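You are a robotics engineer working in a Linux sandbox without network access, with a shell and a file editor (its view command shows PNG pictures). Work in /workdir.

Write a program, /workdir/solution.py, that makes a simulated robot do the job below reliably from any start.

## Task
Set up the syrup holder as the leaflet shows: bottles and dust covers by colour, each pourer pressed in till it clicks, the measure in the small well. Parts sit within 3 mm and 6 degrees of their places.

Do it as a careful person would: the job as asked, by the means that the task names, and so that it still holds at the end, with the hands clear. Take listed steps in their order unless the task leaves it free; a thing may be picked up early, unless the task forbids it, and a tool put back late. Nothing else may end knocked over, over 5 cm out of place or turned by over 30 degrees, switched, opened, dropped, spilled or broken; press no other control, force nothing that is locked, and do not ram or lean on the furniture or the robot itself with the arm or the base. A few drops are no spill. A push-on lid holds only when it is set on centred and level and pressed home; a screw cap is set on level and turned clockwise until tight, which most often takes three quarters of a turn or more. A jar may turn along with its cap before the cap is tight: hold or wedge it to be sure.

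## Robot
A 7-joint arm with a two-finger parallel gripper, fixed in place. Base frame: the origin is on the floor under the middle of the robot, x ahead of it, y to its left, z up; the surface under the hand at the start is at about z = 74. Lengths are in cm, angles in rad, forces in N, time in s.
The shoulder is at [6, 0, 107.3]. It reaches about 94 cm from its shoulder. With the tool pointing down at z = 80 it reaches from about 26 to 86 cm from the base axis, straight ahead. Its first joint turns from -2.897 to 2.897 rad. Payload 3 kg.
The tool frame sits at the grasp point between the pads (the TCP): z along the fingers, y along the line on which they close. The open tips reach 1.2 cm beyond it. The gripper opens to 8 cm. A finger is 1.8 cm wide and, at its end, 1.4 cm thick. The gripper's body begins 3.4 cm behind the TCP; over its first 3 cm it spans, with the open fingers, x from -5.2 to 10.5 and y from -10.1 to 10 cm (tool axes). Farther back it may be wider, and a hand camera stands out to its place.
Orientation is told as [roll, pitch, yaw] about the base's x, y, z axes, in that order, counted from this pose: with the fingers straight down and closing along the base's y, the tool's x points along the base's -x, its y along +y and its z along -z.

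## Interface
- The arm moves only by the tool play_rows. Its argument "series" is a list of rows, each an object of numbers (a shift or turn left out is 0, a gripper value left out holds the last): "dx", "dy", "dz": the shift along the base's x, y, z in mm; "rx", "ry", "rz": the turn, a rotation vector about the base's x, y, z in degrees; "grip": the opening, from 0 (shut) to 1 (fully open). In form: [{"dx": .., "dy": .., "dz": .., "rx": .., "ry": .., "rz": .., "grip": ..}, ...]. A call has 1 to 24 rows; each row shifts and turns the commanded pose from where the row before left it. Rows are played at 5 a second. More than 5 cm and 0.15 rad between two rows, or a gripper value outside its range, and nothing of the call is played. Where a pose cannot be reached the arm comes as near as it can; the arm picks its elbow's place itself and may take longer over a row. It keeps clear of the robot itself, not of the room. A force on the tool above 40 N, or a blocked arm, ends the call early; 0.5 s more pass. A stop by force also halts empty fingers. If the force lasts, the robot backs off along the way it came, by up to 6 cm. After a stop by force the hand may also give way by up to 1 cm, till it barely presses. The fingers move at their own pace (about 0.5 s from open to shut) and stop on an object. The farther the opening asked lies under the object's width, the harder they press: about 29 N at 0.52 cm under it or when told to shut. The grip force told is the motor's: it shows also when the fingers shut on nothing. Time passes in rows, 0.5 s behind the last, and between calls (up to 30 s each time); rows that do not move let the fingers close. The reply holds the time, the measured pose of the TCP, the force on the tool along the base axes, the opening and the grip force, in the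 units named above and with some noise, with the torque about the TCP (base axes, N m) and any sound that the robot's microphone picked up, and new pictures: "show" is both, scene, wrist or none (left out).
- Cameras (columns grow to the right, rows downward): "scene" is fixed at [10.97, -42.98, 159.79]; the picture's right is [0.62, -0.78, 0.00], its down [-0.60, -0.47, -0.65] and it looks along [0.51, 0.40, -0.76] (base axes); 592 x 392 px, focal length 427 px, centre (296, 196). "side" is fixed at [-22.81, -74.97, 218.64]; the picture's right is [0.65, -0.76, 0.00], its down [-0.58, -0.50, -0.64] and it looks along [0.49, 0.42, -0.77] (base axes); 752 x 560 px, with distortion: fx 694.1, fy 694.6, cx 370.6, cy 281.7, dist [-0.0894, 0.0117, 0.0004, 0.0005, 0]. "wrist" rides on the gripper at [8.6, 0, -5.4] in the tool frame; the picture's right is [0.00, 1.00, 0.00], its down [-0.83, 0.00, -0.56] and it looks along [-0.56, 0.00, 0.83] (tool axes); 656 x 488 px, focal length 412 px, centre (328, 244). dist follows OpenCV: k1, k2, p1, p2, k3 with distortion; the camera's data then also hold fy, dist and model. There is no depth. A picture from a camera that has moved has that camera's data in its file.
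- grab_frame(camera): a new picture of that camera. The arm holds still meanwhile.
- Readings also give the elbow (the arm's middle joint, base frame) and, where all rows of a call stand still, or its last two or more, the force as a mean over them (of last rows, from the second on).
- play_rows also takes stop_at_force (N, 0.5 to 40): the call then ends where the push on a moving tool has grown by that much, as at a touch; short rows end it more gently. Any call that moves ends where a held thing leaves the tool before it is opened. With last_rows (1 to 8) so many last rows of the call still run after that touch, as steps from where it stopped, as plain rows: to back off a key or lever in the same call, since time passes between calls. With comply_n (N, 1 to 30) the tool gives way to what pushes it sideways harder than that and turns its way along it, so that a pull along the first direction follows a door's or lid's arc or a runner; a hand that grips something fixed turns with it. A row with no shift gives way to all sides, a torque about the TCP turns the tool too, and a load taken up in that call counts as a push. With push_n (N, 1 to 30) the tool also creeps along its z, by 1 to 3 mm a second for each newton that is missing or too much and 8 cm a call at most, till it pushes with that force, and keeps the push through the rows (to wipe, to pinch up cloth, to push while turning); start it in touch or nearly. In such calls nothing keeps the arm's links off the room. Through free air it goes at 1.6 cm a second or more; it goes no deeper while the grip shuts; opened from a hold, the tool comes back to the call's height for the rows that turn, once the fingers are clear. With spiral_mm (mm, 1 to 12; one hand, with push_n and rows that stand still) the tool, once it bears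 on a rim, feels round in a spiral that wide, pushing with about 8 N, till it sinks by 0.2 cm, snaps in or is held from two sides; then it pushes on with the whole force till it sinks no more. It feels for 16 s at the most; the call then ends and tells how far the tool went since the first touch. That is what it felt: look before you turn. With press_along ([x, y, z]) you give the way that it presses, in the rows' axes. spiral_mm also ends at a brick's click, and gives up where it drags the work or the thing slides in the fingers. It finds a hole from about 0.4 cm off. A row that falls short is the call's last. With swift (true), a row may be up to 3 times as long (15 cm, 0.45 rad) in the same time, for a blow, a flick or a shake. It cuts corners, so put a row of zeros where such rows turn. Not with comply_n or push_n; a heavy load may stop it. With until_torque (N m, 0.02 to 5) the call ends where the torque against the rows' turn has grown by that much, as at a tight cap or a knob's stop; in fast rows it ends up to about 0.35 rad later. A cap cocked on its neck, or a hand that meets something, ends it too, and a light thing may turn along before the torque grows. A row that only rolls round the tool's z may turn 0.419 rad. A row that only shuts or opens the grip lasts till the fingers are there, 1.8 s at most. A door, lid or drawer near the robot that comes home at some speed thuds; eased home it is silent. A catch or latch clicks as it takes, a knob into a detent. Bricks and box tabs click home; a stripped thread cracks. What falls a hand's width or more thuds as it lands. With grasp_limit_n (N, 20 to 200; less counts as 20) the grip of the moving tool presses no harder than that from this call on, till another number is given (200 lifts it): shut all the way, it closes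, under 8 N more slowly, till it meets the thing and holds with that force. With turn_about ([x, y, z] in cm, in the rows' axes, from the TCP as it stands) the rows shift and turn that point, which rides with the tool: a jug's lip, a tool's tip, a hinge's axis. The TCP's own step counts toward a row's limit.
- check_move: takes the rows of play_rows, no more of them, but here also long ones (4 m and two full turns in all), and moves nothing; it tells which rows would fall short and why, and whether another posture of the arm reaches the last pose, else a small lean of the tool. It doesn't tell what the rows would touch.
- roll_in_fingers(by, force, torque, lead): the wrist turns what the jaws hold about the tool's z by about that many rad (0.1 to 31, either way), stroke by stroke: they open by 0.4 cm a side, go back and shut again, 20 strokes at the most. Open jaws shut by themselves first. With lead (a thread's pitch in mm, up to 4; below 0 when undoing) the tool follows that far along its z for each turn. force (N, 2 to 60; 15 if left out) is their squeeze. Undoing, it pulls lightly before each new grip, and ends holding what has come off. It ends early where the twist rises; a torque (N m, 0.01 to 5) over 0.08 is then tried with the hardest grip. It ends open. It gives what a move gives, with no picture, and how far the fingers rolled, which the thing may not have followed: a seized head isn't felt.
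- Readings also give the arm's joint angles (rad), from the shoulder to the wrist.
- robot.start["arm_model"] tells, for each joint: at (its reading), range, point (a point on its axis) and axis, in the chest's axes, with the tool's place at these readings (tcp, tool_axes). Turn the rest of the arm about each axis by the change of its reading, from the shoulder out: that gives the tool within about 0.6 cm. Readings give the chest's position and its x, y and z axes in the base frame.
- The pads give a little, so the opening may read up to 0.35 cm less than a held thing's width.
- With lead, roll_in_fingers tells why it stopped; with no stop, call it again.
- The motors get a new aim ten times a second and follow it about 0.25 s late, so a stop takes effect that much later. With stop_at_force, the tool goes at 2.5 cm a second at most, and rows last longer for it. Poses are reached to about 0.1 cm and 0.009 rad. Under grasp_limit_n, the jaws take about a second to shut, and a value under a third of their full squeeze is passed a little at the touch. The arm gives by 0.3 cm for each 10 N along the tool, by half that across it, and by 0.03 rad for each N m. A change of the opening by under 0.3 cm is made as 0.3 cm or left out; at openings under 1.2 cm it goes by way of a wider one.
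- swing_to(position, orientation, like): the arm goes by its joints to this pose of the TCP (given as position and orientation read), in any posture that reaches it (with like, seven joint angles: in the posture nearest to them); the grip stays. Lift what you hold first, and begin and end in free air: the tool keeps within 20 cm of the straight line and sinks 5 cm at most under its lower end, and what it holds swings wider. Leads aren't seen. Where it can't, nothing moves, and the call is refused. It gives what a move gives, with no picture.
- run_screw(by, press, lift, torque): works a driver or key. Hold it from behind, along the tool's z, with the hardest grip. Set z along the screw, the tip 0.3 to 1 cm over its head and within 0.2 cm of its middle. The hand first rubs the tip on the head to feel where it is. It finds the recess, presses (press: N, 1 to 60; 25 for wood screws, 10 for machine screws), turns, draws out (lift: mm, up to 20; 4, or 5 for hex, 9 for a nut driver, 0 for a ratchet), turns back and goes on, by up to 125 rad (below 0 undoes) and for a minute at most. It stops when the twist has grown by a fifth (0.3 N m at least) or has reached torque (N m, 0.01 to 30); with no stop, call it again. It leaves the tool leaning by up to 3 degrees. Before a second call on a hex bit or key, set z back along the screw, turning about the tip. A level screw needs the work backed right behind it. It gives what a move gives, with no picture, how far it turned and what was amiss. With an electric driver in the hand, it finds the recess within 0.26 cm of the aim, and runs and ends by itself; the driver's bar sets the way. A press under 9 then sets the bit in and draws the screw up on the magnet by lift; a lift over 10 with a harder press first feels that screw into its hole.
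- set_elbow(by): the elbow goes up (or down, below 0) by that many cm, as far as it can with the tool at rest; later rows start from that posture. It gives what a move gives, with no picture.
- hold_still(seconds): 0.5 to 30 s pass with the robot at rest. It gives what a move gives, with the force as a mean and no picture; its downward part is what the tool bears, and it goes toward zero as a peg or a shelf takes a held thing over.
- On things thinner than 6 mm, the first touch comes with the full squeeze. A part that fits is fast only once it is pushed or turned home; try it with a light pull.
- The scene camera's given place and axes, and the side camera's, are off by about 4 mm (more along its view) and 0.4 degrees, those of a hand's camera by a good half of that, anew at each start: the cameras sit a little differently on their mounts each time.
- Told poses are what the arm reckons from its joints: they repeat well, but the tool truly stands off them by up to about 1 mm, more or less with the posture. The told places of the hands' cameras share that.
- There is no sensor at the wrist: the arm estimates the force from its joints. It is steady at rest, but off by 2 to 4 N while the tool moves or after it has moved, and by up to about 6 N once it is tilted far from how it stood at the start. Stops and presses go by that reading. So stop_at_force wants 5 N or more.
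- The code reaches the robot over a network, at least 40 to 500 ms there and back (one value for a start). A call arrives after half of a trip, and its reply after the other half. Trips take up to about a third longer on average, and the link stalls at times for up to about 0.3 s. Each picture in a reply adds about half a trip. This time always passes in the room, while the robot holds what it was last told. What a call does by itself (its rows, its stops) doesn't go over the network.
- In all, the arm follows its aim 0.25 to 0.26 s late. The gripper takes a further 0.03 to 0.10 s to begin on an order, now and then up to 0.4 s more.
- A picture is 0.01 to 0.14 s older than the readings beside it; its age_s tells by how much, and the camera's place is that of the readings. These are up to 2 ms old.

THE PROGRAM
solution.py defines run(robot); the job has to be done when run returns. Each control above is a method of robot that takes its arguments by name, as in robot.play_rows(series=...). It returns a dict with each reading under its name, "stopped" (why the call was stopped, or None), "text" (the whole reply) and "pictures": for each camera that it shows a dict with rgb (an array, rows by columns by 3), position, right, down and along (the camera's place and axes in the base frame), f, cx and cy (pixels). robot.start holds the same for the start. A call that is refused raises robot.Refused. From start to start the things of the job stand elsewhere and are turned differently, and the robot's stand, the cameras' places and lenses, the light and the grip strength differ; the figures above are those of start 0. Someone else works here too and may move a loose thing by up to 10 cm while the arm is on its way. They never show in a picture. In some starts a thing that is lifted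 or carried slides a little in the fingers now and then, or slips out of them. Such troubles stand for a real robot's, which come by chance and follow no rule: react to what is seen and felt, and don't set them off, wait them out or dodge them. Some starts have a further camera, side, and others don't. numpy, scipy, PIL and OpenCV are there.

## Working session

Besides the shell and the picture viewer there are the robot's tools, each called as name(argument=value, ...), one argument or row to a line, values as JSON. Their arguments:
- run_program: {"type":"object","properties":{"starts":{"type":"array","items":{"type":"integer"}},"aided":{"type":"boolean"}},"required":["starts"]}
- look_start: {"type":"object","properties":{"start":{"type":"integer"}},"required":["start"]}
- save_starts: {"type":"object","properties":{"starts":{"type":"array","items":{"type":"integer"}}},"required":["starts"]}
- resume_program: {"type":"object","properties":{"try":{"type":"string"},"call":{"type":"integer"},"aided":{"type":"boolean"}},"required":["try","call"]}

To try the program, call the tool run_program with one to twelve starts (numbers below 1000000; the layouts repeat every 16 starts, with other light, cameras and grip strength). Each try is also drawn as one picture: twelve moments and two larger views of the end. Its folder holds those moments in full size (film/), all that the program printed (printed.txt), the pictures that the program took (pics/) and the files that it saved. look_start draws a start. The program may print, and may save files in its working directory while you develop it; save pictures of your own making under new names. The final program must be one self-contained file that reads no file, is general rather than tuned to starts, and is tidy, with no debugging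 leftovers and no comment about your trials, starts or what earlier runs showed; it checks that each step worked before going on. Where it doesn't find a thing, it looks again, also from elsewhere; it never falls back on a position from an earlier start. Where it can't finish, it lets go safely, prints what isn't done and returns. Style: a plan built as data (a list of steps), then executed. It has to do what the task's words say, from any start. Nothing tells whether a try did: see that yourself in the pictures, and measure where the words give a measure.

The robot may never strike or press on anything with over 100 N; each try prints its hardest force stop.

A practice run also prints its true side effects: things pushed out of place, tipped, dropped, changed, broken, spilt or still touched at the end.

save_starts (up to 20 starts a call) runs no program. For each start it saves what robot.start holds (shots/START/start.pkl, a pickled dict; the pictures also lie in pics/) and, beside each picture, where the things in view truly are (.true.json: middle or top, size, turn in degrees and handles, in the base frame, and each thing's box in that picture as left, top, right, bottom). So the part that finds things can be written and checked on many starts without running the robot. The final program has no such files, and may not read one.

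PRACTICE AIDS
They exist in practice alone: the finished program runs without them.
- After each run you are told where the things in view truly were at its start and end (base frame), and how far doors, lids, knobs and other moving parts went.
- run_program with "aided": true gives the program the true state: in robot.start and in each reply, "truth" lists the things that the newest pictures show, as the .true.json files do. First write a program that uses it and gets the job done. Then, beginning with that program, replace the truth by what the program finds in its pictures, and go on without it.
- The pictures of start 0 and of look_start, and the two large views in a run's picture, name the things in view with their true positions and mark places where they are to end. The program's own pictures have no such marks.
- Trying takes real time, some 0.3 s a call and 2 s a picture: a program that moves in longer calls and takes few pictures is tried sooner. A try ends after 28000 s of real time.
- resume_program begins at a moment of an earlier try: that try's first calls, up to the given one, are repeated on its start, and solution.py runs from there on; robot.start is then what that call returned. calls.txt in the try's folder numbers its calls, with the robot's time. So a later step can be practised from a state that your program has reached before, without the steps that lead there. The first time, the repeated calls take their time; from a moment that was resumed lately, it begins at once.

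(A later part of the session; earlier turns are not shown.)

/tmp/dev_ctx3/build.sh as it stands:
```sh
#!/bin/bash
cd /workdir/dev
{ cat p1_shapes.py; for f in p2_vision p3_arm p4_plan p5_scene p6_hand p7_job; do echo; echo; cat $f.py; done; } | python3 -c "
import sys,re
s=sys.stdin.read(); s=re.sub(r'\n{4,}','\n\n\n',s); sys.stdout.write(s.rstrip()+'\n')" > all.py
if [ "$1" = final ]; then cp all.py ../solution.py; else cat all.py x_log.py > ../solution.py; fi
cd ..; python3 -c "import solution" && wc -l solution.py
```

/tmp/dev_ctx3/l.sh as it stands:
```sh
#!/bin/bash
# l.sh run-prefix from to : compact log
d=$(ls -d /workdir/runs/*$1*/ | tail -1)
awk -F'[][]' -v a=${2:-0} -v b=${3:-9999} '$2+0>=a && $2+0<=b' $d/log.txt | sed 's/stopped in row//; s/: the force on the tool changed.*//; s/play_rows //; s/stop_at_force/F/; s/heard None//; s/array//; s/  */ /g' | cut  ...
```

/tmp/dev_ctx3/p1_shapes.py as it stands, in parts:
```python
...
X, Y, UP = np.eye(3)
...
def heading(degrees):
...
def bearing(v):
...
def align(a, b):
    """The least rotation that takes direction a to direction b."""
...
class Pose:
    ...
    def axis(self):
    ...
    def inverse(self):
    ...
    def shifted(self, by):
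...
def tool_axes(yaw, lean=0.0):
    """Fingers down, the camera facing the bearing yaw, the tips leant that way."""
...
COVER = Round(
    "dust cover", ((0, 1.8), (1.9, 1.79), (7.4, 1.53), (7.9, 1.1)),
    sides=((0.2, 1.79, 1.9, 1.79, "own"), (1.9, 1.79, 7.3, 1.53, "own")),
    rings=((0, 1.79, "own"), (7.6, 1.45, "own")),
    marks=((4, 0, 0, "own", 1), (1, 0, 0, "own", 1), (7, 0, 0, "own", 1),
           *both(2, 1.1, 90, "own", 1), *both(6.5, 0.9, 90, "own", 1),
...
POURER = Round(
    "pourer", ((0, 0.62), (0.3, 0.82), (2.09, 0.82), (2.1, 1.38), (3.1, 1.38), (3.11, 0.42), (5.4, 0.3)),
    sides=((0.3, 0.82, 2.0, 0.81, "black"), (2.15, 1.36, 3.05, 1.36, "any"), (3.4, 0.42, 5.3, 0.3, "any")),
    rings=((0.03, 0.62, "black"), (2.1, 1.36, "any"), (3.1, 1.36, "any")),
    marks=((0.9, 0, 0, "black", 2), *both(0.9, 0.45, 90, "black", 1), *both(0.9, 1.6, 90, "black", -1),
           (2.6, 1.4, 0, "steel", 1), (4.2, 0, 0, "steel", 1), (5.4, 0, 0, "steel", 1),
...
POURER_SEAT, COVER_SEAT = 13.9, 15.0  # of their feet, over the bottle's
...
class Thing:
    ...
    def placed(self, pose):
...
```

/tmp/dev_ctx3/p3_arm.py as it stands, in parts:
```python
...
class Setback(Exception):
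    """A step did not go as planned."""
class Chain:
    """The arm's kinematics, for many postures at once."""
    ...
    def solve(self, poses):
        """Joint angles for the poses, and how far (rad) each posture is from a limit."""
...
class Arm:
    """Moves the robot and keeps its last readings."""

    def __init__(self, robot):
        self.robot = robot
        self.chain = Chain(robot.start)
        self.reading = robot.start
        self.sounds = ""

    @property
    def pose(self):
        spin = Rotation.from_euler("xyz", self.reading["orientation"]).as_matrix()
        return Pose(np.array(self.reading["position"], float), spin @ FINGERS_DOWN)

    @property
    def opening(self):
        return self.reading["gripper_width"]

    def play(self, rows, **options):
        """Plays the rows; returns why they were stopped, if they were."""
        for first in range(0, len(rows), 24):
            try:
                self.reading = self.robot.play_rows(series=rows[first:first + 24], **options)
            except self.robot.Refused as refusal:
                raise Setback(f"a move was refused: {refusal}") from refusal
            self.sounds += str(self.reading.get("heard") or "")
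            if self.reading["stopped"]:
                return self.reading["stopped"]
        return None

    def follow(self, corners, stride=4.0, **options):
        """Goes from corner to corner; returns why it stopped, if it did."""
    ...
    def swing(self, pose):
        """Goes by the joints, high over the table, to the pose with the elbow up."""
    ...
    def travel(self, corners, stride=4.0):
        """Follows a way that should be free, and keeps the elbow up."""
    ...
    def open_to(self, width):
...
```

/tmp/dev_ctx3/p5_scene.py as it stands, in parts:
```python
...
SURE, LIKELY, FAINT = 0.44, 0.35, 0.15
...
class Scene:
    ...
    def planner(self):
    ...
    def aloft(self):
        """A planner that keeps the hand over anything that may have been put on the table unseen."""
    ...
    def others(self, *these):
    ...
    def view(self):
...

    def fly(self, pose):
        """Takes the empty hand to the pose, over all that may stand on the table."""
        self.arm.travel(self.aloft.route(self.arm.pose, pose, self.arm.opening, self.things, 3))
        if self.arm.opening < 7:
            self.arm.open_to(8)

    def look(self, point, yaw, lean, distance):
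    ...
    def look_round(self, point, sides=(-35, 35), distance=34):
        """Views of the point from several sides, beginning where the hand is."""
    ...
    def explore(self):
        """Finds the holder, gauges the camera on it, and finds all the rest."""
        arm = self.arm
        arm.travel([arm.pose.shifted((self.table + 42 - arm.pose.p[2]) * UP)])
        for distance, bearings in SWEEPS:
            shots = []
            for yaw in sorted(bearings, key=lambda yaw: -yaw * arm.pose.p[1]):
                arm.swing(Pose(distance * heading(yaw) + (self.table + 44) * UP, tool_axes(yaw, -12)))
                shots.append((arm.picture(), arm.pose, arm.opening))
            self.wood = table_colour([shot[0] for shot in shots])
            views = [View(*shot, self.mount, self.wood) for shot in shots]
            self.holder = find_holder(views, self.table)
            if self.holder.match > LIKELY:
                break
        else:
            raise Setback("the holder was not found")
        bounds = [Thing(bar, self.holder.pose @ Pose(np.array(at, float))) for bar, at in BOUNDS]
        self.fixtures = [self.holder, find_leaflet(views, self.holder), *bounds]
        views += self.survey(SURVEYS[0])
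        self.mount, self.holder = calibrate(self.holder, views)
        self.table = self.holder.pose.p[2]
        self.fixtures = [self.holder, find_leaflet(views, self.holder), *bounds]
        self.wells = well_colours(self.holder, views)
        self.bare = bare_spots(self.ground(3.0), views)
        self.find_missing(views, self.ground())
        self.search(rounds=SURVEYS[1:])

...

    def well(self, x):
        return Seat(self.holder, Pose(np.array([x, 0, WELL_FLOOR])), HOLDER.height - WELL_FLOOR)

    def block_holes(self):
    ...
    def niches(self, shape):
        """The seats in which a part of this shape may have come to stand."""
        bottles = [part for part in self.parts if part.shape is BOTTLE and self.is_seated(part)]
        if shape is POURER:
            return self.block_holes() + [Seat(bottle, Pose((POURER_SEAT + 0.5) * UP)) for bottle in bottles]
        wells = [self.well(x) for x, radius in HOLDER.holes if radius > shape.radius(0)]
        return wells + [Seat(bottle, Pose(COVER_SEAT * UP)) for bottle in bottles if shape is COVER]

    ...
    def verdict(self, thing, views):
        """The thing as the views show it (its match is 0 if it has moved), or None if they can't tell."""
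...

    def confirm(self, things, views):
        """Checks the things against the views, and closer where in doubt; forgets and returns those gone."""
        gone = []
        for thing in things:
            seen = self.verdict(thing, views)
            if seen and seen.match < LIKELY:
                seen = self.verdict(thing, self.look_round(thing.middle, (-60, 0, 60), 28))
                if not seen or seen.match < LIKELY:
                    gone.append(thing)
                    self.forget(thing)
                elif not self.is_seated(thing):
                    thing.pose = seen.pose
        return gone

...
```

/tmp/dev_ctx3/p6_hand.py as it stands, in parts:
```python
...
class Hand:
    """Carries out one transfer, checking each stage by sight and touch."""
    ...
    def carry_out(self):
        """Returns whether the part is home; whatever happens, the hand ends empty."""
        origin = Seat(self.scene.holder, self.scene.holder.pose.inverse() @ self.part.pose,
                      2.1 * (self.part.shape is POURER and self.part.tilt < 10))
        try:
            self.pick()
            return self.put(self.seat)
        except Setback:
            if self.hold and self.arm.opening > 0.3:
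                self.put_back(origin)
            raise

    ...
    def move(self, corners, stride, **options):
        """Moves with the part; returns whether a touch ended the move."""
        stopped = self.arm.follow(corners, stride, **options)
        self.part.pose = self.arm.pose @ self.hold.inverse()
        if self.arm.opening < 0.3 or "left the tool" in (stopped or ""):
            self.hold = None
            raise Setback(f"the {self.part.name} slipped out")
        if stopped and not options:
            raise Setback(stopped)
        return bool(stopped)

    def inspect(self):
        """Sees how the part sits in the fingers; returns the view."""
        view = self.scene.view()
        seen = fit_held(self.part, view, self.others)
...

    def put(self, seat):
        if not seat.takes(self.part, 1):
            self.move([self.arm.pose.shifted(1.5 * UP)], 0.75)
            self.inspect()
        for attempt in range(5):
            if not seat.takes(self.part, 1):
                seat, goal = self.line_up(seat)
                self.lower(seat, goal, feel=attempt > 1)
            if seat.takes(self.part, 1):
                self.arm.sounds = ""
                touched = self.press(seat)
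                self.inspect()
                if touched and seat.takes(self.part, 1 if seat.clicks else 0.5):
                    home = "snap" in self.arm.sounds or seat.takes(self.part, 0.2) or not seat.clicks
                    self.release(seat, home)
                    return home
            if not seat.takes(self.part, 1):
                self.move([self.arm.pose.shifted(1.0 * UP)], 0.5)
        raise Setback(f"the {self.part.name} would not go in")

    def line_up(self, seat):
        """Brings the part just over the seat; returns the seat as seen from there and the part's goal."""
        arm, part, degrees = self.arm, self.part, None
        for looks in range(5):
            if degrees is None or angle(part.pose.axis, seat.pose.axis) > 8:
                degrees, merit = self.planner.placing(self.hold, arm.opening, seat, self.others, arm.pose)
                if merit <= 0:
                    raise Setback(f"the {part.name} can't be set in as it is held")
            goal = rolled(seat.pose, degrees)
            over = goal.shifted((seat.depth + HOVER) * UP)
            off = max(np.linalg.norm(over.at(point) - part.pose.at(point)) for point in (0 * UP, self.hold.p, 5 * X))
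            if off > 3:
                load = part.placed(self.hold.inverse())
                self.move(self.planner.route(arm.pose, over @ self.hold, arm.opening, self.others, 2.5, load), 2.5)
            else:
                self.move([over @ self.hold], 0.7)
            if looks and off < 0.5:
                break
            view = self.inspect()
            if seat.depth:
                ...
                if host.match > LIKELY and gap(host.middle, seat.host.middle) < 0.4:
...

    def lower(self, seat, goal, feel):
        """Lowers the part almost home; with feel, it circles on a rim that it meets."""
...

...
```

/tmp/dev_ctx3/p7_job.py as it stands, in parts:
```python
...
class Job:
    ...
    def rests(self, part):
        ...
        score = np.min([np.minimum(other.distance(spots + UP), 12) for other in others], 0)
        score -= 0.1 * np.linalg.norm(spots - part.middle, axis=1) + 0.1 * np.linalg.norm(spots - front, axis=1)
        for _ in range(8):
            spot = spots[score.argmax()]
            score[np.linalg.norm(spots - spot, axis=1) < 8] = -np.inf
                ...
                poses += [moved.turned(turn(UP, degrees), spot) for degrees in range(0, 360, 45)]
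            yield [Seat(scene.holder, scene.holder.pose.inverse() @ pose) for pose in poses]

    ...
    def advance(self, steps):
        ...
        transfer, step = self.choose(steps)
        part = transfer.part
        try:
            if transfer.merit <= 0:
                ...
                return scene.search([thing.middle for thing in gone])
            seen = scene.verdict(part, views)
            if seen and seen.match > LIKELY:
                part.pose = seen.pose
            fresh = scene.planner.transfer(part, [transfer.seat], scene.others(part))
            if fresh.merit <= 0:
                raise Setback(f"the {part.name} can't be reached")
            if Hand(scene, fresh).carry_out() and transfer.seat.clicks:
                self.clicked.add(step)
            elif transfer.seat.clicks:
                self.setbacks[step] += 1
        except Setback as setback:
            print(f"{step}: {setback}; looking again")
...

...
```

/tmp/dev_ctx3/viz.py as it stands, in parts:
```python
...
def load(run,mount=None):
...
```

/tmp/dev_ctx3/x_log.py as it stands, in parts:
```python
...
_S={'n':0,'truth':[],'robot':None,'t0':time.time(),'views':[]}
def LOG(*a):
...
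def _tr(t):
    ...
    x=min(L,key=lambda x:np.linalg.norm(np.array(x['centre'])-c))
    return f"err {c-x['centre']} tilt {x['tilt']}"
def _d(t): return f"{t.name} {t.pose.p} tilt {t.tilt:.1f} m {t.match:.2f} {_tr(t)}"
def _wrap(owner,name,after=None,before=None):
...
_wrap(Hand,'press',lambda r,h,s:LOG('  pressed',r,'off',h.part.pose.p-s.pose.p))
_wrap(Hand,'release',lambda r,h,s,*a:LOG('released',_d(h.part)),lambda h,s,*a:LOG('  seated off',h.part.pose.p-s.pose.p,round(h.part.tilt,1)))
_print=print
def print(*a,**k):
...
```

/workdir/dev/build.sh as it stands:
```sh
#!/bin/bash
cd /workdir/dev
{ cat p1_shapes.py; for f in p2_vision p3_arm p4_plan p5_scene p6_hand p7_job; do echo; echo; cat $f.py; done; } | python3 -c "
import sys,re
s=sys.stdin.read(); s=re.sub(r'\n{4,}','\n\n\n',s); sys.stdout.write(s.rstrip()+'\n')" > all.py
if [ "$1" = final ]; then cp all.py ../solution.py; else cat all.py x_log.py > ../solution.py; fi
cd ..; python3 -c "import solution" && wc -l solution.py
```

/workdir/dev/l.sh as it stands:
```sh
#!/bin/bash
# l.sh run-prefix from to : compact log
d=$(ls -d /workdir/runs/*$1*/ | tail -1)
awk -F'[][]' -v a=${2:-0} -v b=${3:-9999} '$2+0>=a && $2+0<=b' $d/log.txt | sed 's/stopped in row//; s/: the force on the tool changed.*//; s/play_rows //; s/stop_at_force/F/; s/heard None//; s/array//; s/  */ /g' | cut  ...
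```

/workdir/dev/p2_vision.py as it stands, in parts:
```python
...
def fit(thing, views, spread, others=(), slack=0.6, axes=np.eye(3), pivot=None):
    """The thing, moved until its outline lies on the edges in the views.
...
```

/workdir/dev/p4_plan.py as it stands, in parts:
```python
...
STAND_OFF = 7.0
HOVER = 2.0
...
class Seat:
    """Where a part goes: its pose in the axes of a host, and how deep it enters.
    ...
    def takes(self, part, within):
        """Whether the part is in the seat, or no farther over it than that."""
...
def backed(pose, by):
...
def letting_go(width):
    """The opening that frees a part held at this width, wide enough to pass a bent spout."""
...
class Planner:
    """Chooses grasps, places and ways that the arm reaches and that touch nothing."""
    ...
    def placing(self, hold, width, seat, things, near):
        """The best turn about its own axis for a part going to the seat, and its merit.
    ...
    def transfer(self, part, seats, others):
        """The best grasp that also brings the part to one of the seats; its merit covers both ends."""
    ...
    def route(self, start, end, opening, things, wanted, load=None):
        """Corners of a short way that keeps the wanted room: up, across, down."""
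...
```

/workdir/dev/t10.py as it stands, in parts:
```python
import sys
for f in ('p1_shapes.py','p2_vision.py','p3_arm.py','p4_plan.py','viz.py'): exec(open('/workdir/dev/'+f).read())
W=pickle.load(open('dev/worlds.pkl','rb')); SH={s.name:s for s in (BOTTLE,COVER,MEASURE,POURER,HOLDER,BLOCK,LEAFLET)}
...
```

```bash
cd /workdir/dev; python3 - <<'E'
def sub(f,a,b):
    s=open(f).read(); assert s.count(a)==1,(f,a,s.count(a)); open(f,'w').write(s.replace(a,b))
s=open('p6_hand.py').read()
a=s.index('    def put(self, seat):'); b=s.index('    def line_up')
s=s[:a]+'''    def put(self, seat, rise):
        """Lifts the part by that much, takes it to the seat and lets go; returns whether it is home."""
        self.arm.sounds = ""
        for attempt in range(4):
            if attempt or not seat.takes(self.part, 1):
                self.move([self.arm.pose.shifted(rise * UP)], 0.75)
                self.inspect()
                seat, goal = self.line_up(seat)
                self.lower(seat, goal)
            if seat.takes(self.part, 1.2) and self.press(seat):
                return self.release(seat)
            rise = max(seat.pose.p[2] + seat.depth + HOVER - self.part.pose.p[2], 1)
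        raise Setback(f"the {self.part.name} would not go in")

'''+s[b:]
a=s.index('    def lower(self')
s=s[:a]+'''    def lower(self, seat, goal):
        """Lowers the part almost home, feeling round on a rim that it meets."""
        tool = goal @ self.hold
        way = [tool.shifted(0.7 * UP)]
        if seat.sway.any():
            way[:0] = [tool.shifted(seat.sway + (seat.depth + 1) * UP), tool.shifted(seat.sway + 3.4 * UP),
                       tool.shifted(2.6 * UP)]
        if self.move(way, 0.3, stop_at_force=6) and seat.depth and not seat.takes(self.part, 1.2):
            self.arm.play([{}] * 4, push_n=8, spiral_mm=4, press_along=[0, 0, -1])
            self.keep_track()

    def press(self, seat):
        """Pushes the part down until it bears, and on until it clicks if it should; returns whether it bears."""
        touched = True
        for force in (15, 20, 26, 32) if seat.clicks else (7,):
            if touched and "snap" not in self.arm.sounds:
                way_down = max(self.part.pose.p[2] - seat.pose.p[2], -0.5) + 1.2 + 0.03 * force
                touched = self.move([self.arm.pose.shifted(-way_down * UP)], 0.12, stop_at_force=force)
        return touched

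    def let_go(self):
        self.arm.open_to(letting_go(self.arm.opening))
        self.hold = None
        self.arm.follow([backed(self.arm.pose, STAND_OFF)], 1.0)

    def release(self, seat):
        """Lets go and looks whether the part stays; returns whether it is home."""
        scene, part = self.scene, self.part
        home = not seat.clicks or "snap" in self.arm.sounds
        self.let_go()
        part.pose = Pose(seat.pose.p, align(part.pose.axis, seat.pose.axis) @ part.pose.R)
        views = [scene.view()] + (scene.look_round(part.middle, (-45, 45), 28) if part.shape is POURER else [])
        if not home:
            part.pose = fit(part.placed(part.pose.shifted(0.3 * UP)), views, (0.1, 0.1, 1, 0, 0, 0), self.others).pose
            home = seat.takes(part, 0.2)
        seen = scene.recheck(part, views)
        if not seen:
            raise Setback(f"the {part.name} did not stay as it was put")
        play = 0.1 if seat.depth else np.inf
        part.pose = Pose(part.pose.p + np.clip(seen.pose.p - part.pose.p, -play, play), seen.pose.R)
        return home

    def put_back(self, origin):
        """Sets the part down where it came from or, failing that, on what is under it."""
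        try:
            self.put(origin, 1)
        except Setback:
            if self.hold:
                self.arm.follow([self.arm.pose.shifted(-30 * UP)], 0.4, stop_at_force=7)
                self.let_go()
'''
open('p6_hand.py','w').write(s)
sub('p6_hand.py','return self.put(self.seat)','return self.put(self.seat, origin.depth + 1.5)')
sub('p6_hand.py','''        origin = Seat(self.scene.holder, self.scene.holder.pose.inverse() @ self.part.pose,
                      2.1 * (self.part.shape is POURER and self.part.tilt < 10))
''','''        scene, part = self.scene, self.part
        origin = next((niche for niche in scene.niches(part.shape) if niche.takes(part, 1)), scene.rest(part.pose))
''')
sub('p6_hand.py','''        stopped = self.arm.follow(corners, stride, **options)
        self.part.pose = self.arm.pose @ self.hold.inverse()
        if self.arm.opening < 0.3 or "left the tool" in (stopped or ""):
            self.hold = None
            raise Setback(f"the {self.part.name} slipped out")
        if stopped and not options:
            raise Setback(stopped)
        return bool(stopped)
''','''        stopped = self.arm.follow(corners, stride, **options)
        self.keep_track()
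        if stopped and not options:
            raise Setback(stopped)
        return bool(stopped)

    def keep_track(self):
        self.part.pose = self.arm.pose @ self.hold.inverse()
        if self.arm.opening < 0.3 or "left the tool" in (self.arm.reading["stopped"] or ""):
            self.hold = None
            raise Setback(f"the {self.part.name} slipped out")
''')
sub('p6_hand.py','''                degrees, merit = self.planner.placing(self.hold, arm.opening, seat, self.others, arm.pose)
''','''                lenient = Planner(arm.chain, self.scene.table - 0.4)
                degrees, merit = lenient.placing(self.hold, arm.opening, seat, self.others, arm.pose)
''')
# scene
sub('p5_scene.py','''    def fly(self, pose):
        """Takes the empty hand to the pose, over all that may stand on the table."""
        self.arm.travel(self.aloft.route(self.arm.pose, pose, self.arm.opening, self.things, 3))
        if self.arm.opening < 7:
            self.arm.open_to(8)
''','''    def lookout(self, distance, yaw):
        return Pose(distance * heading(yaw) + (self.table + 44) * UP, tool_axes(yaw, -12))

    def fly(self, pose):
        """Takes the empty hand to the pose, over all that may stand on the table."""
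        arm = self.arm
        if arm.is_twisted:
            high = self.lookout(50, np.clip(bearing(arm.pose.p), -45, 45))
            arm.travel(self.aloft.route(arm.pose, high, arm.opening, self.things, 3))
            arm.swing(high)
        arm.travel(self.aloft.route(arm.pose, pose, arm.opening, self.things, 3))
        if arm.opening < 7:
            arm.open_to(8)
''')
sub('p5_scene.py','arm.swing(Pose(distance * heading(yaw) + (self.table + 44) * UP, tool_axes(yaw, -12)))','arm.swing(self.lookout(distance, yaw))')
sub('p5_scene.py','''    def well(self, x):''','''    def rest(self, pose):
        return Seat(self.holder, self.holder.pose.inverse() @ pose)

    def well(self, x):''')
sub('p5_scene.py','''            return self.block_holes() + [Seat(bottle, Pose((POURER_SEAT + 0.5) * UP)) for bottle in bottles]''',
'''            return self.block_holes() + [Seat(bottle, Pose((POURER_SEAT + 0.5) * UP), 1.6) for bottle in bottles]''')
sub('p5_scene.py','''[Seat(bottle, Pose(COVER_SEAT * UP)) for bottle in bottles if shape is COVER]''','''[Seat(bottle, Pose(COVER_SEAT * UP), 6.5) for bottle in bottles if shape is COVER]''')
sub('p5_scene.py','''    def confirm(self, things, views):
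        """Checks the things against the views, and closer where in doubt; forgets and returns those gone."""
        gone = []
        for thing in things:
            seen = self.verdict(thing, views)
            if seen and seen.match < LIKELY:
                seen = self.verdict(thing, self.look_round(thing.middle, (-60, 0, 60), 28))
                if not seen or seen.match < LIKELY:
''','''    def recheck(self, thing, views=()):
        """The thing as these views show it or, in doubt, closer ones; None if it has gone."""
        seen = self.verdict(thing, views)
        if not seen or seen.match < LIKELY:
            seen = self.verdict(thing, self.look_round(thing.middle, (-60, 0, 60), 28))
        return seen if seen and seen.match >= LIKELY else None

    def confirm(self, things, views):
        """Checks those of the things that the views show; forgets and returns those gone."""
        gone = []
        for thing in things:
            seen = self.verdict(thing, views)
            if seen and seen.match < LIKELY:
                if not (seen := self.recheck(thing)):
''')
sub('p3_arm.py','''    def play(self, rows''','''    @property
    def is_twisted(self):
        """Whether the upper arm has turned so far that the shoulder's reach suffers."""
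        return abs(self.reading["joint angles"][2]) > 1.2

    def play(self, rows''')
# job
sub('p7_job.py','''        score -= 0.1 * np.linalg.norm(spots - part.middle, axis=1) + 0.1 * np.linalg.norm(spots - front, axis=1)
''','''        score -= 0.1 * np.linalg.norm(spots - part.middle, axis=1) + 0.1 * np.linalg.norm(spots - front, axis=1)
        score -= 0.5 * np.maximum(42 - np.linalg.norm(spots[:, :2], axis=1), 0)
''')
sub('p7_job.py','yield [Seat(scene.holder, scene.holder.pose.inverse() @ pose) for pose in poses]','yield [scene.rest(pose) for pose in poses]')
sub('p7_job.py','''            seen = scene.verdict(part, views)
            if seen and seen.match > LIKELY:
                part.pose = seen.pose
            fresh = scene.planner.transfer(part, [transfer.seat], scene.others(part))
''','''            seen = scene.verdict(part, views)
            if seen and seen.match > LIKELY:
                part.pose = seen.pose
            if seat.pose.axis[2] < 0.9:
                seat = scene.rest(seat.pose @ planned.inverse() @ part.pose)
            fresh = scene.planner.transfer(part, [seat], scene.others(part))
''')
sub('p7_job.py','''        part = transfer.part
        try:''','''        part, planned, seat = transfer.part, transfer.part.pose, transfer.seat
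        try:''')
sub('p7_job.py','''            if Hand(scene, fresh).carry_out() and transfer.seat.clicks:
                self.clicked.add(step)
            elif transfer.seat.clicks:
                self.setbacks[step] += 1
''','''            if not Hand(scene, fresh).carry_out():
                self.setbacks[step] += 1
            elif seat.clicks:
                self.clicked.add(step)
''')
sub('x_log.py',"_wrap(Hand,'release',lambda r,h,s,*a:LOG('released',_d(h.part)),","_wrap(Scene,'recheck',lambda r,s,t,*a:LOG('  recheck',_d(r) if r else ('NONE',t.name)))\n_wrap(Arm,'swing',lambda r,a,p:_S['n']>12 and LOG('swing',r,np.array(a.reading['joint angles'])))\n_wrap(Hand,'release',lambda r,h,s,*a:h.part.shape is POURER and LOG('released',r,_d(h.part),'bend',round(bearing(h.part.pose.R[:,0]))),")
sub('x_log.py',"return f\"err {c-x['centre']} tilt {x['tilt']}\"","return f\"err {c-x['centre']} tilt {x['tilt']}\"+(f\" yaw {x.get('yaw',x.get('turn'))}\" if t.shape.name=='pourer' else '')")
E
./build.sh; cd ..; python3 - <<'E'
import pickle,solution as S,numpy as np
st=pickle.load(open('shots/0/start.pkl','rb')); ch=S.Chain(st)
for d in (44,47,50,53,56):
    print(d,ch.solve([S.Pose(d*S.heading(10)+118*S.UP,S.tool_axes(10,-12))])[0])
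V=pickle.load(open('runs/013_start243/views.pkl','rb')); print([t for t in V[-1]['truth'] if 'pourer' in t['name']][:2])
E
```

```text
1790 solution.py
44 [[ 0.2  -0.42 -0.    2.19  0.01  1.58  0.02]]
47 [[ 0.2  -0.33 -0.    2.11  0.    1.57  0.02]]
50 [[ 0.2  -0.24 -0.    2.02  0.    1.57  0.02]]
53 [[ 0.19 -0.15  0.    1.92  0.    1.58  0.02]]
56 [[ 0.19 -0.05  0.    1.82  0.    1.59  0.02]]
[{'name': 'steel pourer', 'centre': [66.4, 25.4, 92.5], 'size': [2.8, 2.8, 7.6], 'yaw': 163.0, 'tilt': 0, 'foot_top_z': [88.7, 96.3]}, {'name': 'steel pourer', 'centre': [58.1, 36.3, 78.3], 'size': [2.8, 2.8, 7.6], 'yaw': -107.0, 'tilt': 0, 'foot_top_z': [74.5, 82.1]}]
```

```bash
cd /workdir; sed -i 's/self.lookout(50, np.clip/self.lookout(56, np.clip/' dev/p5_scene.py; dev/build.sh; nproc; free -g | head -2
```

```text
1790 solution.py
2
               total        used        free      shared  buff/cache   available
Mem:               3           0           3           0           0           3
```

run_program(
  starts=[1,258,259,261,264,271],
  aided=true,
)

```text
start 1: the program ran to its end; ended at 1238 s after 467 calls; force stops 0; side effects: none; picture: runs/015_start1/film.png
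truly, at the start (base frame, cm): red syrup bottle middle [76.4, -22.1, 82.0], turned -149.0 degrees; red dust cover middle [52.1, -20.4, 77.9], turned 51.0 degrees; yellow syrup bottle middle [60.2, 29.4, 82.0], turned -114.0 degrees; yellow dust cover middle [57.9, -6.4, 77.9], turned -85.0 degrees; green syrup bottle middle [59.4, -21.6, 82.0], turned -103.0 degrees; green dust cover middle [48.3, -30.6, 77.9], turned 134.0 degrees; purple syrup bottle middle [79.7, 32.9, 82.0], turned 9.0 degrees; purple dust cover middle [45.8, -3.0, 77.9], turned 109.0 degrees; copper thimble measure middle [47.8, 31.7, 77.1], turned -46.0 degrees; steel pourer middle [58.6, 16.5, 75.3], turned -95.0 degrees; steel pourer middle [54.4, 12.5, 78.3], turned -90.0 degrees; steel pourer middle [45.3, 8.5, 75.3], turned -41.0 degrees; steel pourer middle [60.6, 5.0, 75.9], turned -113.0 degrees; pourer block middle [54.4, 10.0, 75.3], turned -90.0 degrees
truly, at the end (base frame, cm): red syrup bottle middle [66.5, 12.5, 82.8], turned -150.0 degrees; red dust cover middle [66.5, 12.4, 93.8], turned 46.0 degrees; yellow syrup bottle middle [66.4, 5.5, 82.8], turned -114.0 degrees; yellow dust cover middle [66.5, 5.4, 93.8], turned -48.0 degrees; green syrup bottle middle [66.3, -1.5, 82.8], turned -103.0 degrees; green dust cover middle [66.3, -1.6, 93.8], turned 174.0 degrees; purple syrup bottle middle [66.4, -8.6, 82.8], turned -31.0 degrees; purple dust cover middle [66.4, -8.7, 93.8], turned 124.0 degrees; copper thimble measure middle [66.4, -13.8, 77.9], turned -155.0 degrees; steel pourer middle [66.3, -1.5, 92.5], turned -64.0 degrees; steel pourer middle [66.5, 12.5, 92.5], turned -92.0 degrees; steel pourer middle [66.4, 5.5, 92.5], turned -54.0 degrees; steel pourer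 middle [66.4, -8.6, 92.5], turned -31.0 degrees
red bottle: the pourer can't be reached; looking again
pourer in the purple bottle: the pourer slipped out; looking again
The syrup holder is set up.

start 258: the program ran to its end; ended at 1612 s after 658 calls; force stops 0; side effects: none; picture: runs/015_start258/film.png
truly, at the start (base frame, cm): red syrup bottle middle [75.3, 34.9, 82.0], turned -15.0 degrees; red dust cover middle [50.9, 20.7, 77.9], turned -36.0 degrees; yellow syrup bottle middle [24.6, 72.1, 82.0], turned -26.0 degrees; yellow dust cover middle [45.5, 22.9, 77.9], turned -134.0 degrees; green syrup bottle middle [71.8, 43.3, 82.0], turned -46.0 degrees; green dust cover middle [57.9, 13.7, 77.9], turned 60.0 degrees; purple syrup bottle middle [41.4, 80.6, 82.0], turned 50.0 degrees; purple dust cover middle [56.4, 36.6, 77.9], turned 25.0 degrees; copper thimble measure middle [22.0, 51.8, 77.1], turned 91.0 degrees; steel pourer middle [36.4, 57.9, 75.3], turned 1.0 degrees; steel pourer middle [31.4, 34.4, 75.3], turned 127.0 degrees; steel pourer middle [40.1, 35.3, 75.3], turned 33.0 degrees; steel pourer middle [48.4, 44.0, 75.3], turned 64.0 degrees; pourer block middle [38.5, 45.5, 75.3], turned -45.0 degrees
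truly, at the end (base frame, cm): red syrup bottle middle [75.3, 34.9, 82.0], turned -15.0 degrees; red dust cover middle [50.9, 20.7, 77.9], turned -36.0 degrees; yellow syrup bottle middle [50.1, 50.7, 82.8], turned -32.0 degrees; yellow dust cover middle [50.1, 50.6, 93.8], turned -129.0 degrees; green syrup bottle middle [55.0, 45.8, 82.8], turned -41.0 degrees; green dust cover middle [55.0, 45.8, 93.8], turned 46.0 degrees; purple syrup bottle middle [60.0, 40.9, 82.8], turned 32.0 degrees; purple dust cover middle [59.9, 41.0, 92.7], turned -139.0 degrees; copper thimble measure middle [22.0, 51.8, 77.1], turned 91.0 degrees; steel pourer middle [55.0, 45.8, 92.5], turned -140.0 degrees; steel pourer middle [73.5, 37.8, 75.3], turned -31.0 degrees; steel pourer middle [50.1, 50.7, 92.5], turned -92.0 degrees; steel pourer middle [48.4, 44.0, 75.3], turned 64.0 degrees
red bottle: the purple dust cover is not where it was; looking again
red bottle: the purple dust cover is not where it was; looking again
red bottle: the purple dust cover is not where it was; looking again
red bottle: the purple dust cover is not where it was; looking again
red bottle: the purple dust cover is not where it was; looking again
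red bottle: the purple dust cover is not where it was; looking again
yellow bottle: the purple dust cover is not where it was; looking again
pourer in the green bottle: the pourer is not where it was; looking again
pourer in the green bottle: the pourer is not where it was; looking again
purple dust cover: the purple dust cover would not go in; looking again
purple dust cover: the purple dust cover would not go in; looking again
copper measure: the copper measure can't be reached; looking again
copper measure: the copper measure can't be reached; looking again
copper measure: the copper measure can't be reached; looking again
copper measure: the copper measure can't be reached; looking again
copper measure: the copper measure can't be reached; looking again
copper measure: the copper measure can't be reached; looking again
Not done: red bottle, pourer in the red bottle, red dust cover, copper measure

start 259: the program ran to its end; ended at 812 s after 361 calls; force stops 0; side effects: none; picture: runs/015_start259/film.png
truly, at the start (base frame, cm): red syrup bottle middle [77.7, -8.4, 82.0], turned 53.0 degrees; red dust cover middle [55.3, 0.0, 77.9], turned 50.0 degrees; yellow syrup bottle middle [69.1, 50.8, 82.0], turned -111.0 degrees; yellow dust cover middle [60.7, 18.0, 77.9], turned -67.0 degrees; green syrup bottle middle [56.8, -7.7, 82.0], turned 140.0 degrees; green dust cover middle [53.8, -17.3, 77.9], turned -19.0 degrees; purple syrup bottle middle [72.9, 39.6, 82.0], turned 157.0 degrees; purple dust cover middle [53.0, 11.4, 77.9], turned 10.0 degrees; copper thimble measure middle [50.2, 50.6, 77.1], turned -27.0 degrees; steel pourer middle [46.5, 41.9, 75.3], turned 134.0 degrees; steel pourer middle [58.1, 36.2, 78.3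], turned -107.0 degrees; steel pourer middle [56.6, 31.5, 78.3], turned -107.0 degrees; steel pourer middle [44.8, 31.7, 75.3], turned 4.0 degrees
truly, at the end (base frame, cm): red syrup bottle middle [66.3, 32.4, 82.8], turned 53.0 degrees; red dust cover middle [66.3, 32.3, 93.8], turned 49.0 degrees; yellow syrup bottle middle [66.5, 25.4, 82.8], turned -121.0 degrees; yellow dust cover middle [66.4, 25.4, 93.8], turned -57.0 degrees; green syrup bottle middle [66.3, 18.4, 82.8], turned 140.0 degrees; green dust cover middle [66.3, 18.3, 93.8], turned 11.0 degrees; purple syrup bottle middle [66.4, 11.4, 82.8], turned 156.0 degrees; purple dust cover middle [66.4, 11.4, 93.8], turned 10.0 degrees; copper thimble measure middle [66.5, 6.2, 77.9], turned 37.0 degrees; steel pourer middle [66.4, 11.4, 92.5], turned -30.0 degrees; steel pourer middle [66.3, 32.4, 92.5], turned -109.0 degrees; steel pourer middle [66.5, 25.4, 92.5], turned -89.0 degrees; steel pourer middle [66.3, 18.4, 92.5], turned -51.0 degrees
The syrup holder is set up.

start 261: the program ran to its end; ended at 1004 s after 463 calls; force stops 0; side effects: none; picture: runs/015_start261/film.png
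truly, at the start (base frame, cm): red syrup bottle middle [86.5, -9.6, 82.0], turned -10.0 degrees; red dust cover middle [41.9, 6.4, 77.9], turned -98.0 degrees; yellow syrup bottle middle [65.5, 46.8, 82.0], turned -105.0 degrees; yellow dust cover middle [57.2, 14.2, 77.9], turned 18.0 degrees; green syrup bottle middle [72.7, -12.2, 82.0], turned 104.0 degrees; green dust cover middle [62.3, -3.0, 77.9], turned -107.0 degrees; purple syrup bottle middle [74.5, 43.1, 82.0], turned -40.0 degrees; purple dust cover middle [51.0, 9.6, 77.9], turned 175.0 degrees; copper thimble measure middle [40.4, 31.5, 77.1], turned 159.0 degrees; steel pourer middle [59.7, 34.3, 75.3], turned 68.0 degrees; steel pourer middle [54.4, 32.5, 78.3], turned -90.0 degrees; steel pourer middle [58.9, 27.9, 75.3], turned 120.0 degrees; steel pourer middle [47.4, 22.5, 75.3], turned 147.0 degrees; rumpled green t-shirt middle [64.3, -38.1, 78.3], its own corners (two of the hem, then the upper outer ends) [[68.8, -46.5, 74.2], [70.4, -29.4, 74.2], [69.4, -31.7, 76.8], [67.4, -34.7, 74.1]], the middle of its top edge [75.5, -35.2, 74.9], 13% lying open
truly, at the end (base frame, cm): red syrup bottle middle [66.5, 32.5, 82.8], turned 21.0 degrees; red dust cover middle [66.4, 32.4, 93.8], turned -98.0 degrees; yellow syrup bottle middle [66.3, 25.6, 82.8], turned -105.0 degrees; yellow dust cover middle [66.4, 25.5, 93.8], turned 28.0 degrees; green syrup bottle middle [66.4, 18.5, 82.8], turned 104.0 degrees; green dust cover middle [66.4, 18.5, 93.8], turned -87.0 degrees; purple syrup bottle middle [66.3, 11.5, 82.8], turned -61.0 degrees; purple dust cover middle [66.3, 11.5, 93.8], turned -175.0 degrees; copper thimble measure middle [66.5, 6.3, 77.9], turned 58.0 degrees; steel pourer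 middle [66.3, 25.6, 92.5], turned 98.0 degrees; steel pourer middle [66.5, 32.5, 92.5], turned -91.0 degrees; steel pourer middle [66.4, 18.5, 92.5], turned 92.0 degrees; steel pourer middle [66.3, 11.5, 92.5], turned -55.0 degrees
red bottle: the pourer did not stay as it was put; looking again
red bottle: the pourer did not stay as it was put; looking again
pourer in the purple bottle: the pourer slipped out; looking again
The syrup holder is set up.

start 264: the program ran to its end; ended at 950 s after 414 calls; force stops 0; side effects: none; picture: runs/015_start264/film.png
truly, at the start (base frame, cm): red syrup bottle middle [72.4, -26.2, 82.0], turned 155.0 degrees; red dust cover middle [45.0, -8.1, 77.9], turned -171.0 degrees; yellow syrup bottle middle [64.6, 32.6, 82.0], turned -73.0 degrees; yellow dust cover middle [57.6, -2.2, 77.9], turned -37.0 degrees; green syrup bottle middle [56.2, -19.2, 82.0], turned 126.0 degrees; green dust cover middle [38.7, -8.9, 77.9], turned 33.0 degrees; purple syrup bottle middle [74.7, 27.5, 82.0], turned 163.0 degrees; purple dust cover middle [51.6, -6.4, 77.9], turned -89.0 degrees; copper thimble measure middle [52.6, 32.2, 77.1], turned -111.0 degrees; steel pourer middle [46.1, 19.5, 75.3], turned -120.0 degrees; steel pourer middle [57.6, 16.2, 78.3], turned -90.0 degrees; steel pourer middle [53.5, 10.6, 75.3], turned -177.0 degrees; steel pourer middle [45.7, 5.0, 75.3], turned -123.0 degrees; pourer block middle [57.6, 13.7, 75.3], turned -90.0 degrees
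truly, at the end (base frame, cm): red syrup bottle middle [66.4, 17.5, 82.8], turned 155.0 degrees; red dust cover middle [66.3, 17.5, 93.8], turned -141.0 degrees; yellow syrup bottle middle [66.5, 10.4, 82.8], turned -73.0 degrees; yellow dust cover middle [66.5, 10.4, 93.8], turned -37.0 degrees; green syrup bottle middle [66.4, 3.6, 82.8], turned 127.0 degrees; green dust cover middle [66.5, 3.5, 93.8], turned 33.0 degrees; purple syrup bottle middle [66.4, -3.6, 82.8], turned 163.0 degrees; purple dust cover middle [66.3, -3.6, 93.8], turned -70.0 degrees; copper thimble measure middle [66.4, -8.7, 77.9], turned 138.0 degrees; steel pourer middle [66.4, 3.6, 92.5], turned -70.0 degrees; steel pourer middle [66.4, 17.5, 92.5], turned -86.0 degrees; steel pourer middle [66.4, -3.6, 92.5], turned -42.0 degrees; steel pourer middle [66.5, 10.4, 92.5], turned -33.0 degrees; pourer block middle [57.6, 13.7, 75.3], turned -90.0 degrees
red dust cover: the red dust cover is not where it was; looking again
The syrup holder is set up.

start 271: the program ran to its end; ended at 1017 s after 472 calls; force stops 0; side effects: none; picture: runs/015_start271/film.png
truly, at the start (base frame, cm): red syrup bottle middle [39.7, -77.7, 82.0], turned -46.0 degrees; red dust cover middle [30.3, -51.3, 77.9], turned -37.0 degrees; yellow syrup bottle middle [67.9, -26.7, 82.0], turned 140.0 degrees; yellow dust cover middle [34.0, -31.9, 77.9], turned -143.0 degrees; green syrup bottle middle [31.7, -61.2, 82.0], turned -27.0 degrees; green dust cover middle [18.9, -47.8, 77.9], turned 142.0 degrees; purple syrup bottle middle [81.7, -34.6, 82.0], turned -84.0 degrees; purple dust cover middle [30.4, -38.4, 77.9], turned -61.0 degrees; copper thimble measure middle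 [67.7, -15.6, 77.1], turned 72.0 degrees; steel pourer middle [44.5, -15.8, 75.3], turned -3.0 degrees; steel pourer middle [56.4, -28.3, 75.3], turned 24.0 degrees; steel pourer middle [47.3, -29.6, 78.3], turned -135.0 degrees; steel pourer middle [38.9, -23.0, 75.3], turned -117.0 degrees
truly, at the end (base frame, cm): red syrup bottle middle [59.3, -34.5, 82.8], turned -19.0 degrees; red dust cover middle [59.2, -34.5, 93.8], turned -31.0 degrees; yellow syrup bottle middle [54.3, -39.5, 82.8], turned 130.0 degrees; yellow dust cover middle [54.2, -39.4, 93.8], turned -1.0 degrees; green syrup bottle middle [49.4, -44.5, 82.8], turned -22.0 degrees; green dust cover middle [49.3, -44.4, 93.8], turned 147.0 degrees; purple syrup bottle middle [44.4, -49.3, 82.8], turned -89.0 degrees; purple dust cover middle [44.4, -49.4, 93.8], turned -36.0 degrees; copper thimble measure middle [40.8, -53.1, 77.9], turned 156.0 degrees; steel pourer middle [49.4, -44.5, 92.5], turned -100.0 degrees; steel pourer middle [59.3, -34.5, 92.5], turned -105.0 degrees; steel pourer middle [54.3, -39.5, 92.5], turned -140.0 degrees; steel pourer middle [44.4, -49.3, 92.5], turned -100.0 degrees
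yellow bottle: the yellow bottle slipped out; looking again
yellow dust cover: the yellow dust cover slipped out; looking again
yellow dust cover: the yellow dust cover can't be reached; looking again
The syrup holder is set up.
```

```bash
cd /workdir; tail -qn1 runs/015_*/log.txt; dev/l.sh 015_start258 0 260 200 | grep -v "held\|lined\|pressed\|seated off\|{'F'" | cut -c1-220 | head -60
```

```text
[467] end t 1885
[658] end t 2276
[361] end t 1292
[463] end t 1463
[414] end t 1415
[472] end t 1483
[29] searched; missing [] True ['pourer [33.75 31.35 75.48] tilt 90.4 m 0.63 err [0.09 0.01 0.16] tilt 92 yaw 127.0']
[29] holder [54.18 46.87 74.05] 0.83 [-0.13 -0.25 0.12] [-0.08 0.08 -0.04] missing [] t 158
[29] holder:0.83 leaflet:0.62 neighbour:0.00 neighbour:0.00 wall:0.00 pourer block:0.85 red bottle:0.62 yellow bottle:0.58 green bottle:0.69 purple bottle:0.62 red dust cover:0.52 yellow dust cover:0.
[29] == choose red bottle | purple dust cover [56.55 36.56 74.05] tilt 0.0 m 0.52 err [ 0.15 -0.04 0.1 ] tilt 0 merit 1.71 seat (([69.67, 21.37, 74.05]), 0.0) t 185 clock 51.0
[33] grip 0 merit 1.7 open 4.300000000000001
[36] PRINT red bottle: the purple dust cover is not where it was; looking again
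[36] look_round [56.61 36.56 77.05] (-75, -25, 25, 75)
[46] searched; missing [] True ['purple dust cover [56.59 36.57 74.05] tilt 0.0 m 0.56 err [ 0.19 -0.03 0.1 ] tilt 0']
[46] == choose red bottle | purple dust cover [56.59 36.57 74.05] tilt 0.0 m 0.56 err [ 0.19 -0.03 0.1 ] tilt 0 merit 1.71 seat (([69.67, 21.37, 74.05]), 0.0) t 244 clock 114.0
[50] grip 0 merit 1.7 open 4.300000000000001
[53] PRINT red bottle: the purple dust cover is not where it was; looking again
[53] look_round [56.61 36.57 77.05] (-75, -25, 25, 75)
[63] searched; missing [] True ['purple dust cover [56.61 36.56 74.05] tilt 0.0 m 0.57 err [ 0.21 -0.04 0.1 ] tilt 0']
[63] == choose red bottle | purple dust cover [56.61 36.56 74.05] tilt 0.0 m 0.57 err [ 0.21 -0.04 0.1 ] tilt 0 merit 1.7 seat (([69.67, 21.37, 74.05]), 0.0) t 301 clock 154.2
[67] grip 0 merit 1.69 open 4.300000000000001
[70] PRINT red bottle: the purple dust cover is not where it was; looking again
[70] look_round [56.62 36.57 77.05] (-75, -25, 25, 75)
[80] searched; missing [] True ['purple dust cover [56.6 36.55 74.05] tilt 0.0 m 0.55 err [ 0.2 -0.05 0.1 ] tilt 0']
[80] == choose red bottle | purple dust cover [56.6 36.55 74.05] tilt 0.0 m 0.55 err [ 0.2 -0.05 0.1 ] tilt 0 merit 1.71 seat (([69.67, 21.37, 74.05]), 0.0) t 355 clock 198.3
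[84] grip 0 merit 1.7 open 4.300000000000001
[87] PRINT red bottle: the purple dust cover is not where it was; looking again
[87] look_round [56.61 36.57 77.05] (-75, -25, 25, 75)
[97] searched; missing [] True ['purple dust cover [56.6 36.57 74.05] tilt 0.0 m 0.57 err [ 0.2 -0.03 0.1 ] tilt 0']
[97] == choose red bottle | purple dust cover [56.6 36.57 74.05] tilt 0.0 m 0.57 err [ 0.2 -0.03 0.1 ] tilt 0 merit 1.7 seat (([69.67, 21.37, 74.05]), 0.0) t 435 clock 241.8
[101] grip 0 merit 1.71 open 4.300000000000001
[104] PRINT red bottle: the purple dust cover is not where it was; looking again
[104] look_round [56.6 36.55 77.05] (-75, -25, 25, 75)
[114] searched; missing [] True ['purple dust cover [56.61 36.54 74.05] tilt 0.0 m 0.58 err [ 0.21 -0.06 0.1 ] tilt 0']
[114] == choose red bottle | purple dust cover [56.61 36.54 74.05] tilt 0.0 m 0.58 err [ 0.21 -0.06 0.1 ] tilt 0 merit 1.71 seat (([69.67, 21.37, 74.05]), 0.0) t 542 clock 287.6
[118] grip 0 merit 1.69 open 4.300000000000001
[121] PRINT red bottle: the purple dust cover is not where it was; looking again
[121] look_round [56.6 36.6 77.05] (-75, -25, 25, 75)
[131] searched; missing [] True ['purple dust cover [56.6 36.57 74.05] tilt 0.0 m 0.56 err [ 0.2 -0.03 0.1 ] tilt 0']
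[131] == choose yellow bottle | purple dust cover [56.6 36.57 74.05] tilt 0.0 m 0.56 err [ 0.2 -0.03 0.1 ] tilt 0 merit 1.7 seat (([69.67, 21.37, 74.05]), 0.0) t 607 clock 332.4
[135] grip 0 merit 1.71 open 4.300000000000001
[138] PRINT yellow bottle: the purple dust cover is not where it was; looking again
[138] look_round [56.59 36.57 77.05] (-75, -25, 25, 75)
[148] searched; missing [] True ['purple dust cover [56.59 36.55 74.05] tilt 0.0 m 0.59 err [ 0.19 -0.05 0.1 ] tilt 0']
[148] == choose green bottle | green bottle [71.92 43.12 74.05] tilt 0.0 m 0.69 err [ 0.12 -0.18 0.05] tilt 0 merit 2.0 seat (([55.24, 45.81, 74.85]), 3.2) t 672 clock 377.9
[152] grip 0 merit 2.0 open 4.54
[158] picked green bottle [71.89 43.11 74.05] tilt 0.0 m 0.69 err [ 0.09 -0.19 0.05] tilt 0 w 2.47 q [ 0.3 1.1 0.55 0.92 -0.51 1.23 -0.29]
[168] recheck green bottle [55.18 45.72 74.84] tilt 0.0 m 0.69 err [ 0.08 -0.18 0.04] tilt 0
[168] == choose purple bottle | purple bottle [41.66 80.62 74.05] tilt 0.0 m 0.62 err [0.26 0.02 0.05] tilt 0 merit 1.84 seat (([60.17, 40.84, 74.85]), 3.2) t 729 clock 418.9
[168] grip 3 merit 1.98 open 4.54
[174] picked purple bottle [41.55 80.48 74.05] tilt 0.0 m 0.62 err [ 0.15 -0.12 0.05] tilt 0 w 2.52 q [ 0.88 1.23 0.55 0.86 -0.65 0.65 0.15]
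[185] recheck purple bottle [60.13 40.72 74.85] tilt 0.0 m 0.55 err [ 0.13 -0.08 0.05] tilt 0
[185] == choose yellow bottle | yellow bottle [24.85 72.19 74.05] tilt 0.0 m 0.58 err [0.25 0.09 0.05] tilt 0 merit 1.99 seat (([50.3 , 50.77, 74.85]), 3.2) t 839 clock 457.9
[190] elbow {'by': 2.3121007463549006} [ 1.01 0.62 0.42 1.22 -0.33 1.5 -0.5 ]
[191] grip 0 merit 2.0 open 4.54
[197] picked yellow bottle [24.82 72.15 74.05] tilt 0.0 m 0.58 err [0.22 0.05 0.05] tilt 0 w 2.55 q [ 1.04 0.87 0.39 1.3 -0.34 1.03 -0.27]
[208] recheck yellow bottle [50.27 50.65 74.84] tilt 0.0 m 0.61 err [ 0.17 -0.05 0.04] tilt 0
[208] == choose pourer in the yellow bottle | pourer [37.54 38. 75.46] tilt 89.9 m 0.64 err [ 0.07 -0.04 0.17] tilt 92 yaw 33.0 merit 1.28 seat (([50.27, 50.65, 88.74]), 2.1) t 909 clock 502.2
[213] grip 3 merit 1.31 open 3.36
[219] picked pourer [37.49 38.01 75.56] tilt 91.3 m 0.64 err [-0.03 -0.08 0.18] tilt 92 yaw 33.0 w 2.68 q [0.33 0.56 0.38 2.3 0.78 0.49 0.76]
[230] look_round [50.27 50.65 91.44] (-45, 45)
[232] swing None [ 0.46 -0.01 0.32 1.76 0.02 1.6 0.07]
[237] recheck pourer [50.28 50.61 88.74] tilt 0.0 m 0.65 err [ 0.18 -0.09 0.04] tilt 0 yaw -92.0
[237] released True pourer [50.28 50.61 88.74] tilt 0.0 m 0.64 err [ 0.18 -0.09 0.04] tilt 0 yaw -92.0 bend -86
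[237] == choose pourer in the green bottle | pourer [33.75 31.35 75.48] tilt 90.4 m 0.63 err [0.09 0.01 0.16] tilt 92 yaw 127.0 merit 1.54 seat (([55.18, 45.72, 88.74]), 2.1) t 975 clock 566.8
[241] grip 1 merit 1.7 open 4.76
```

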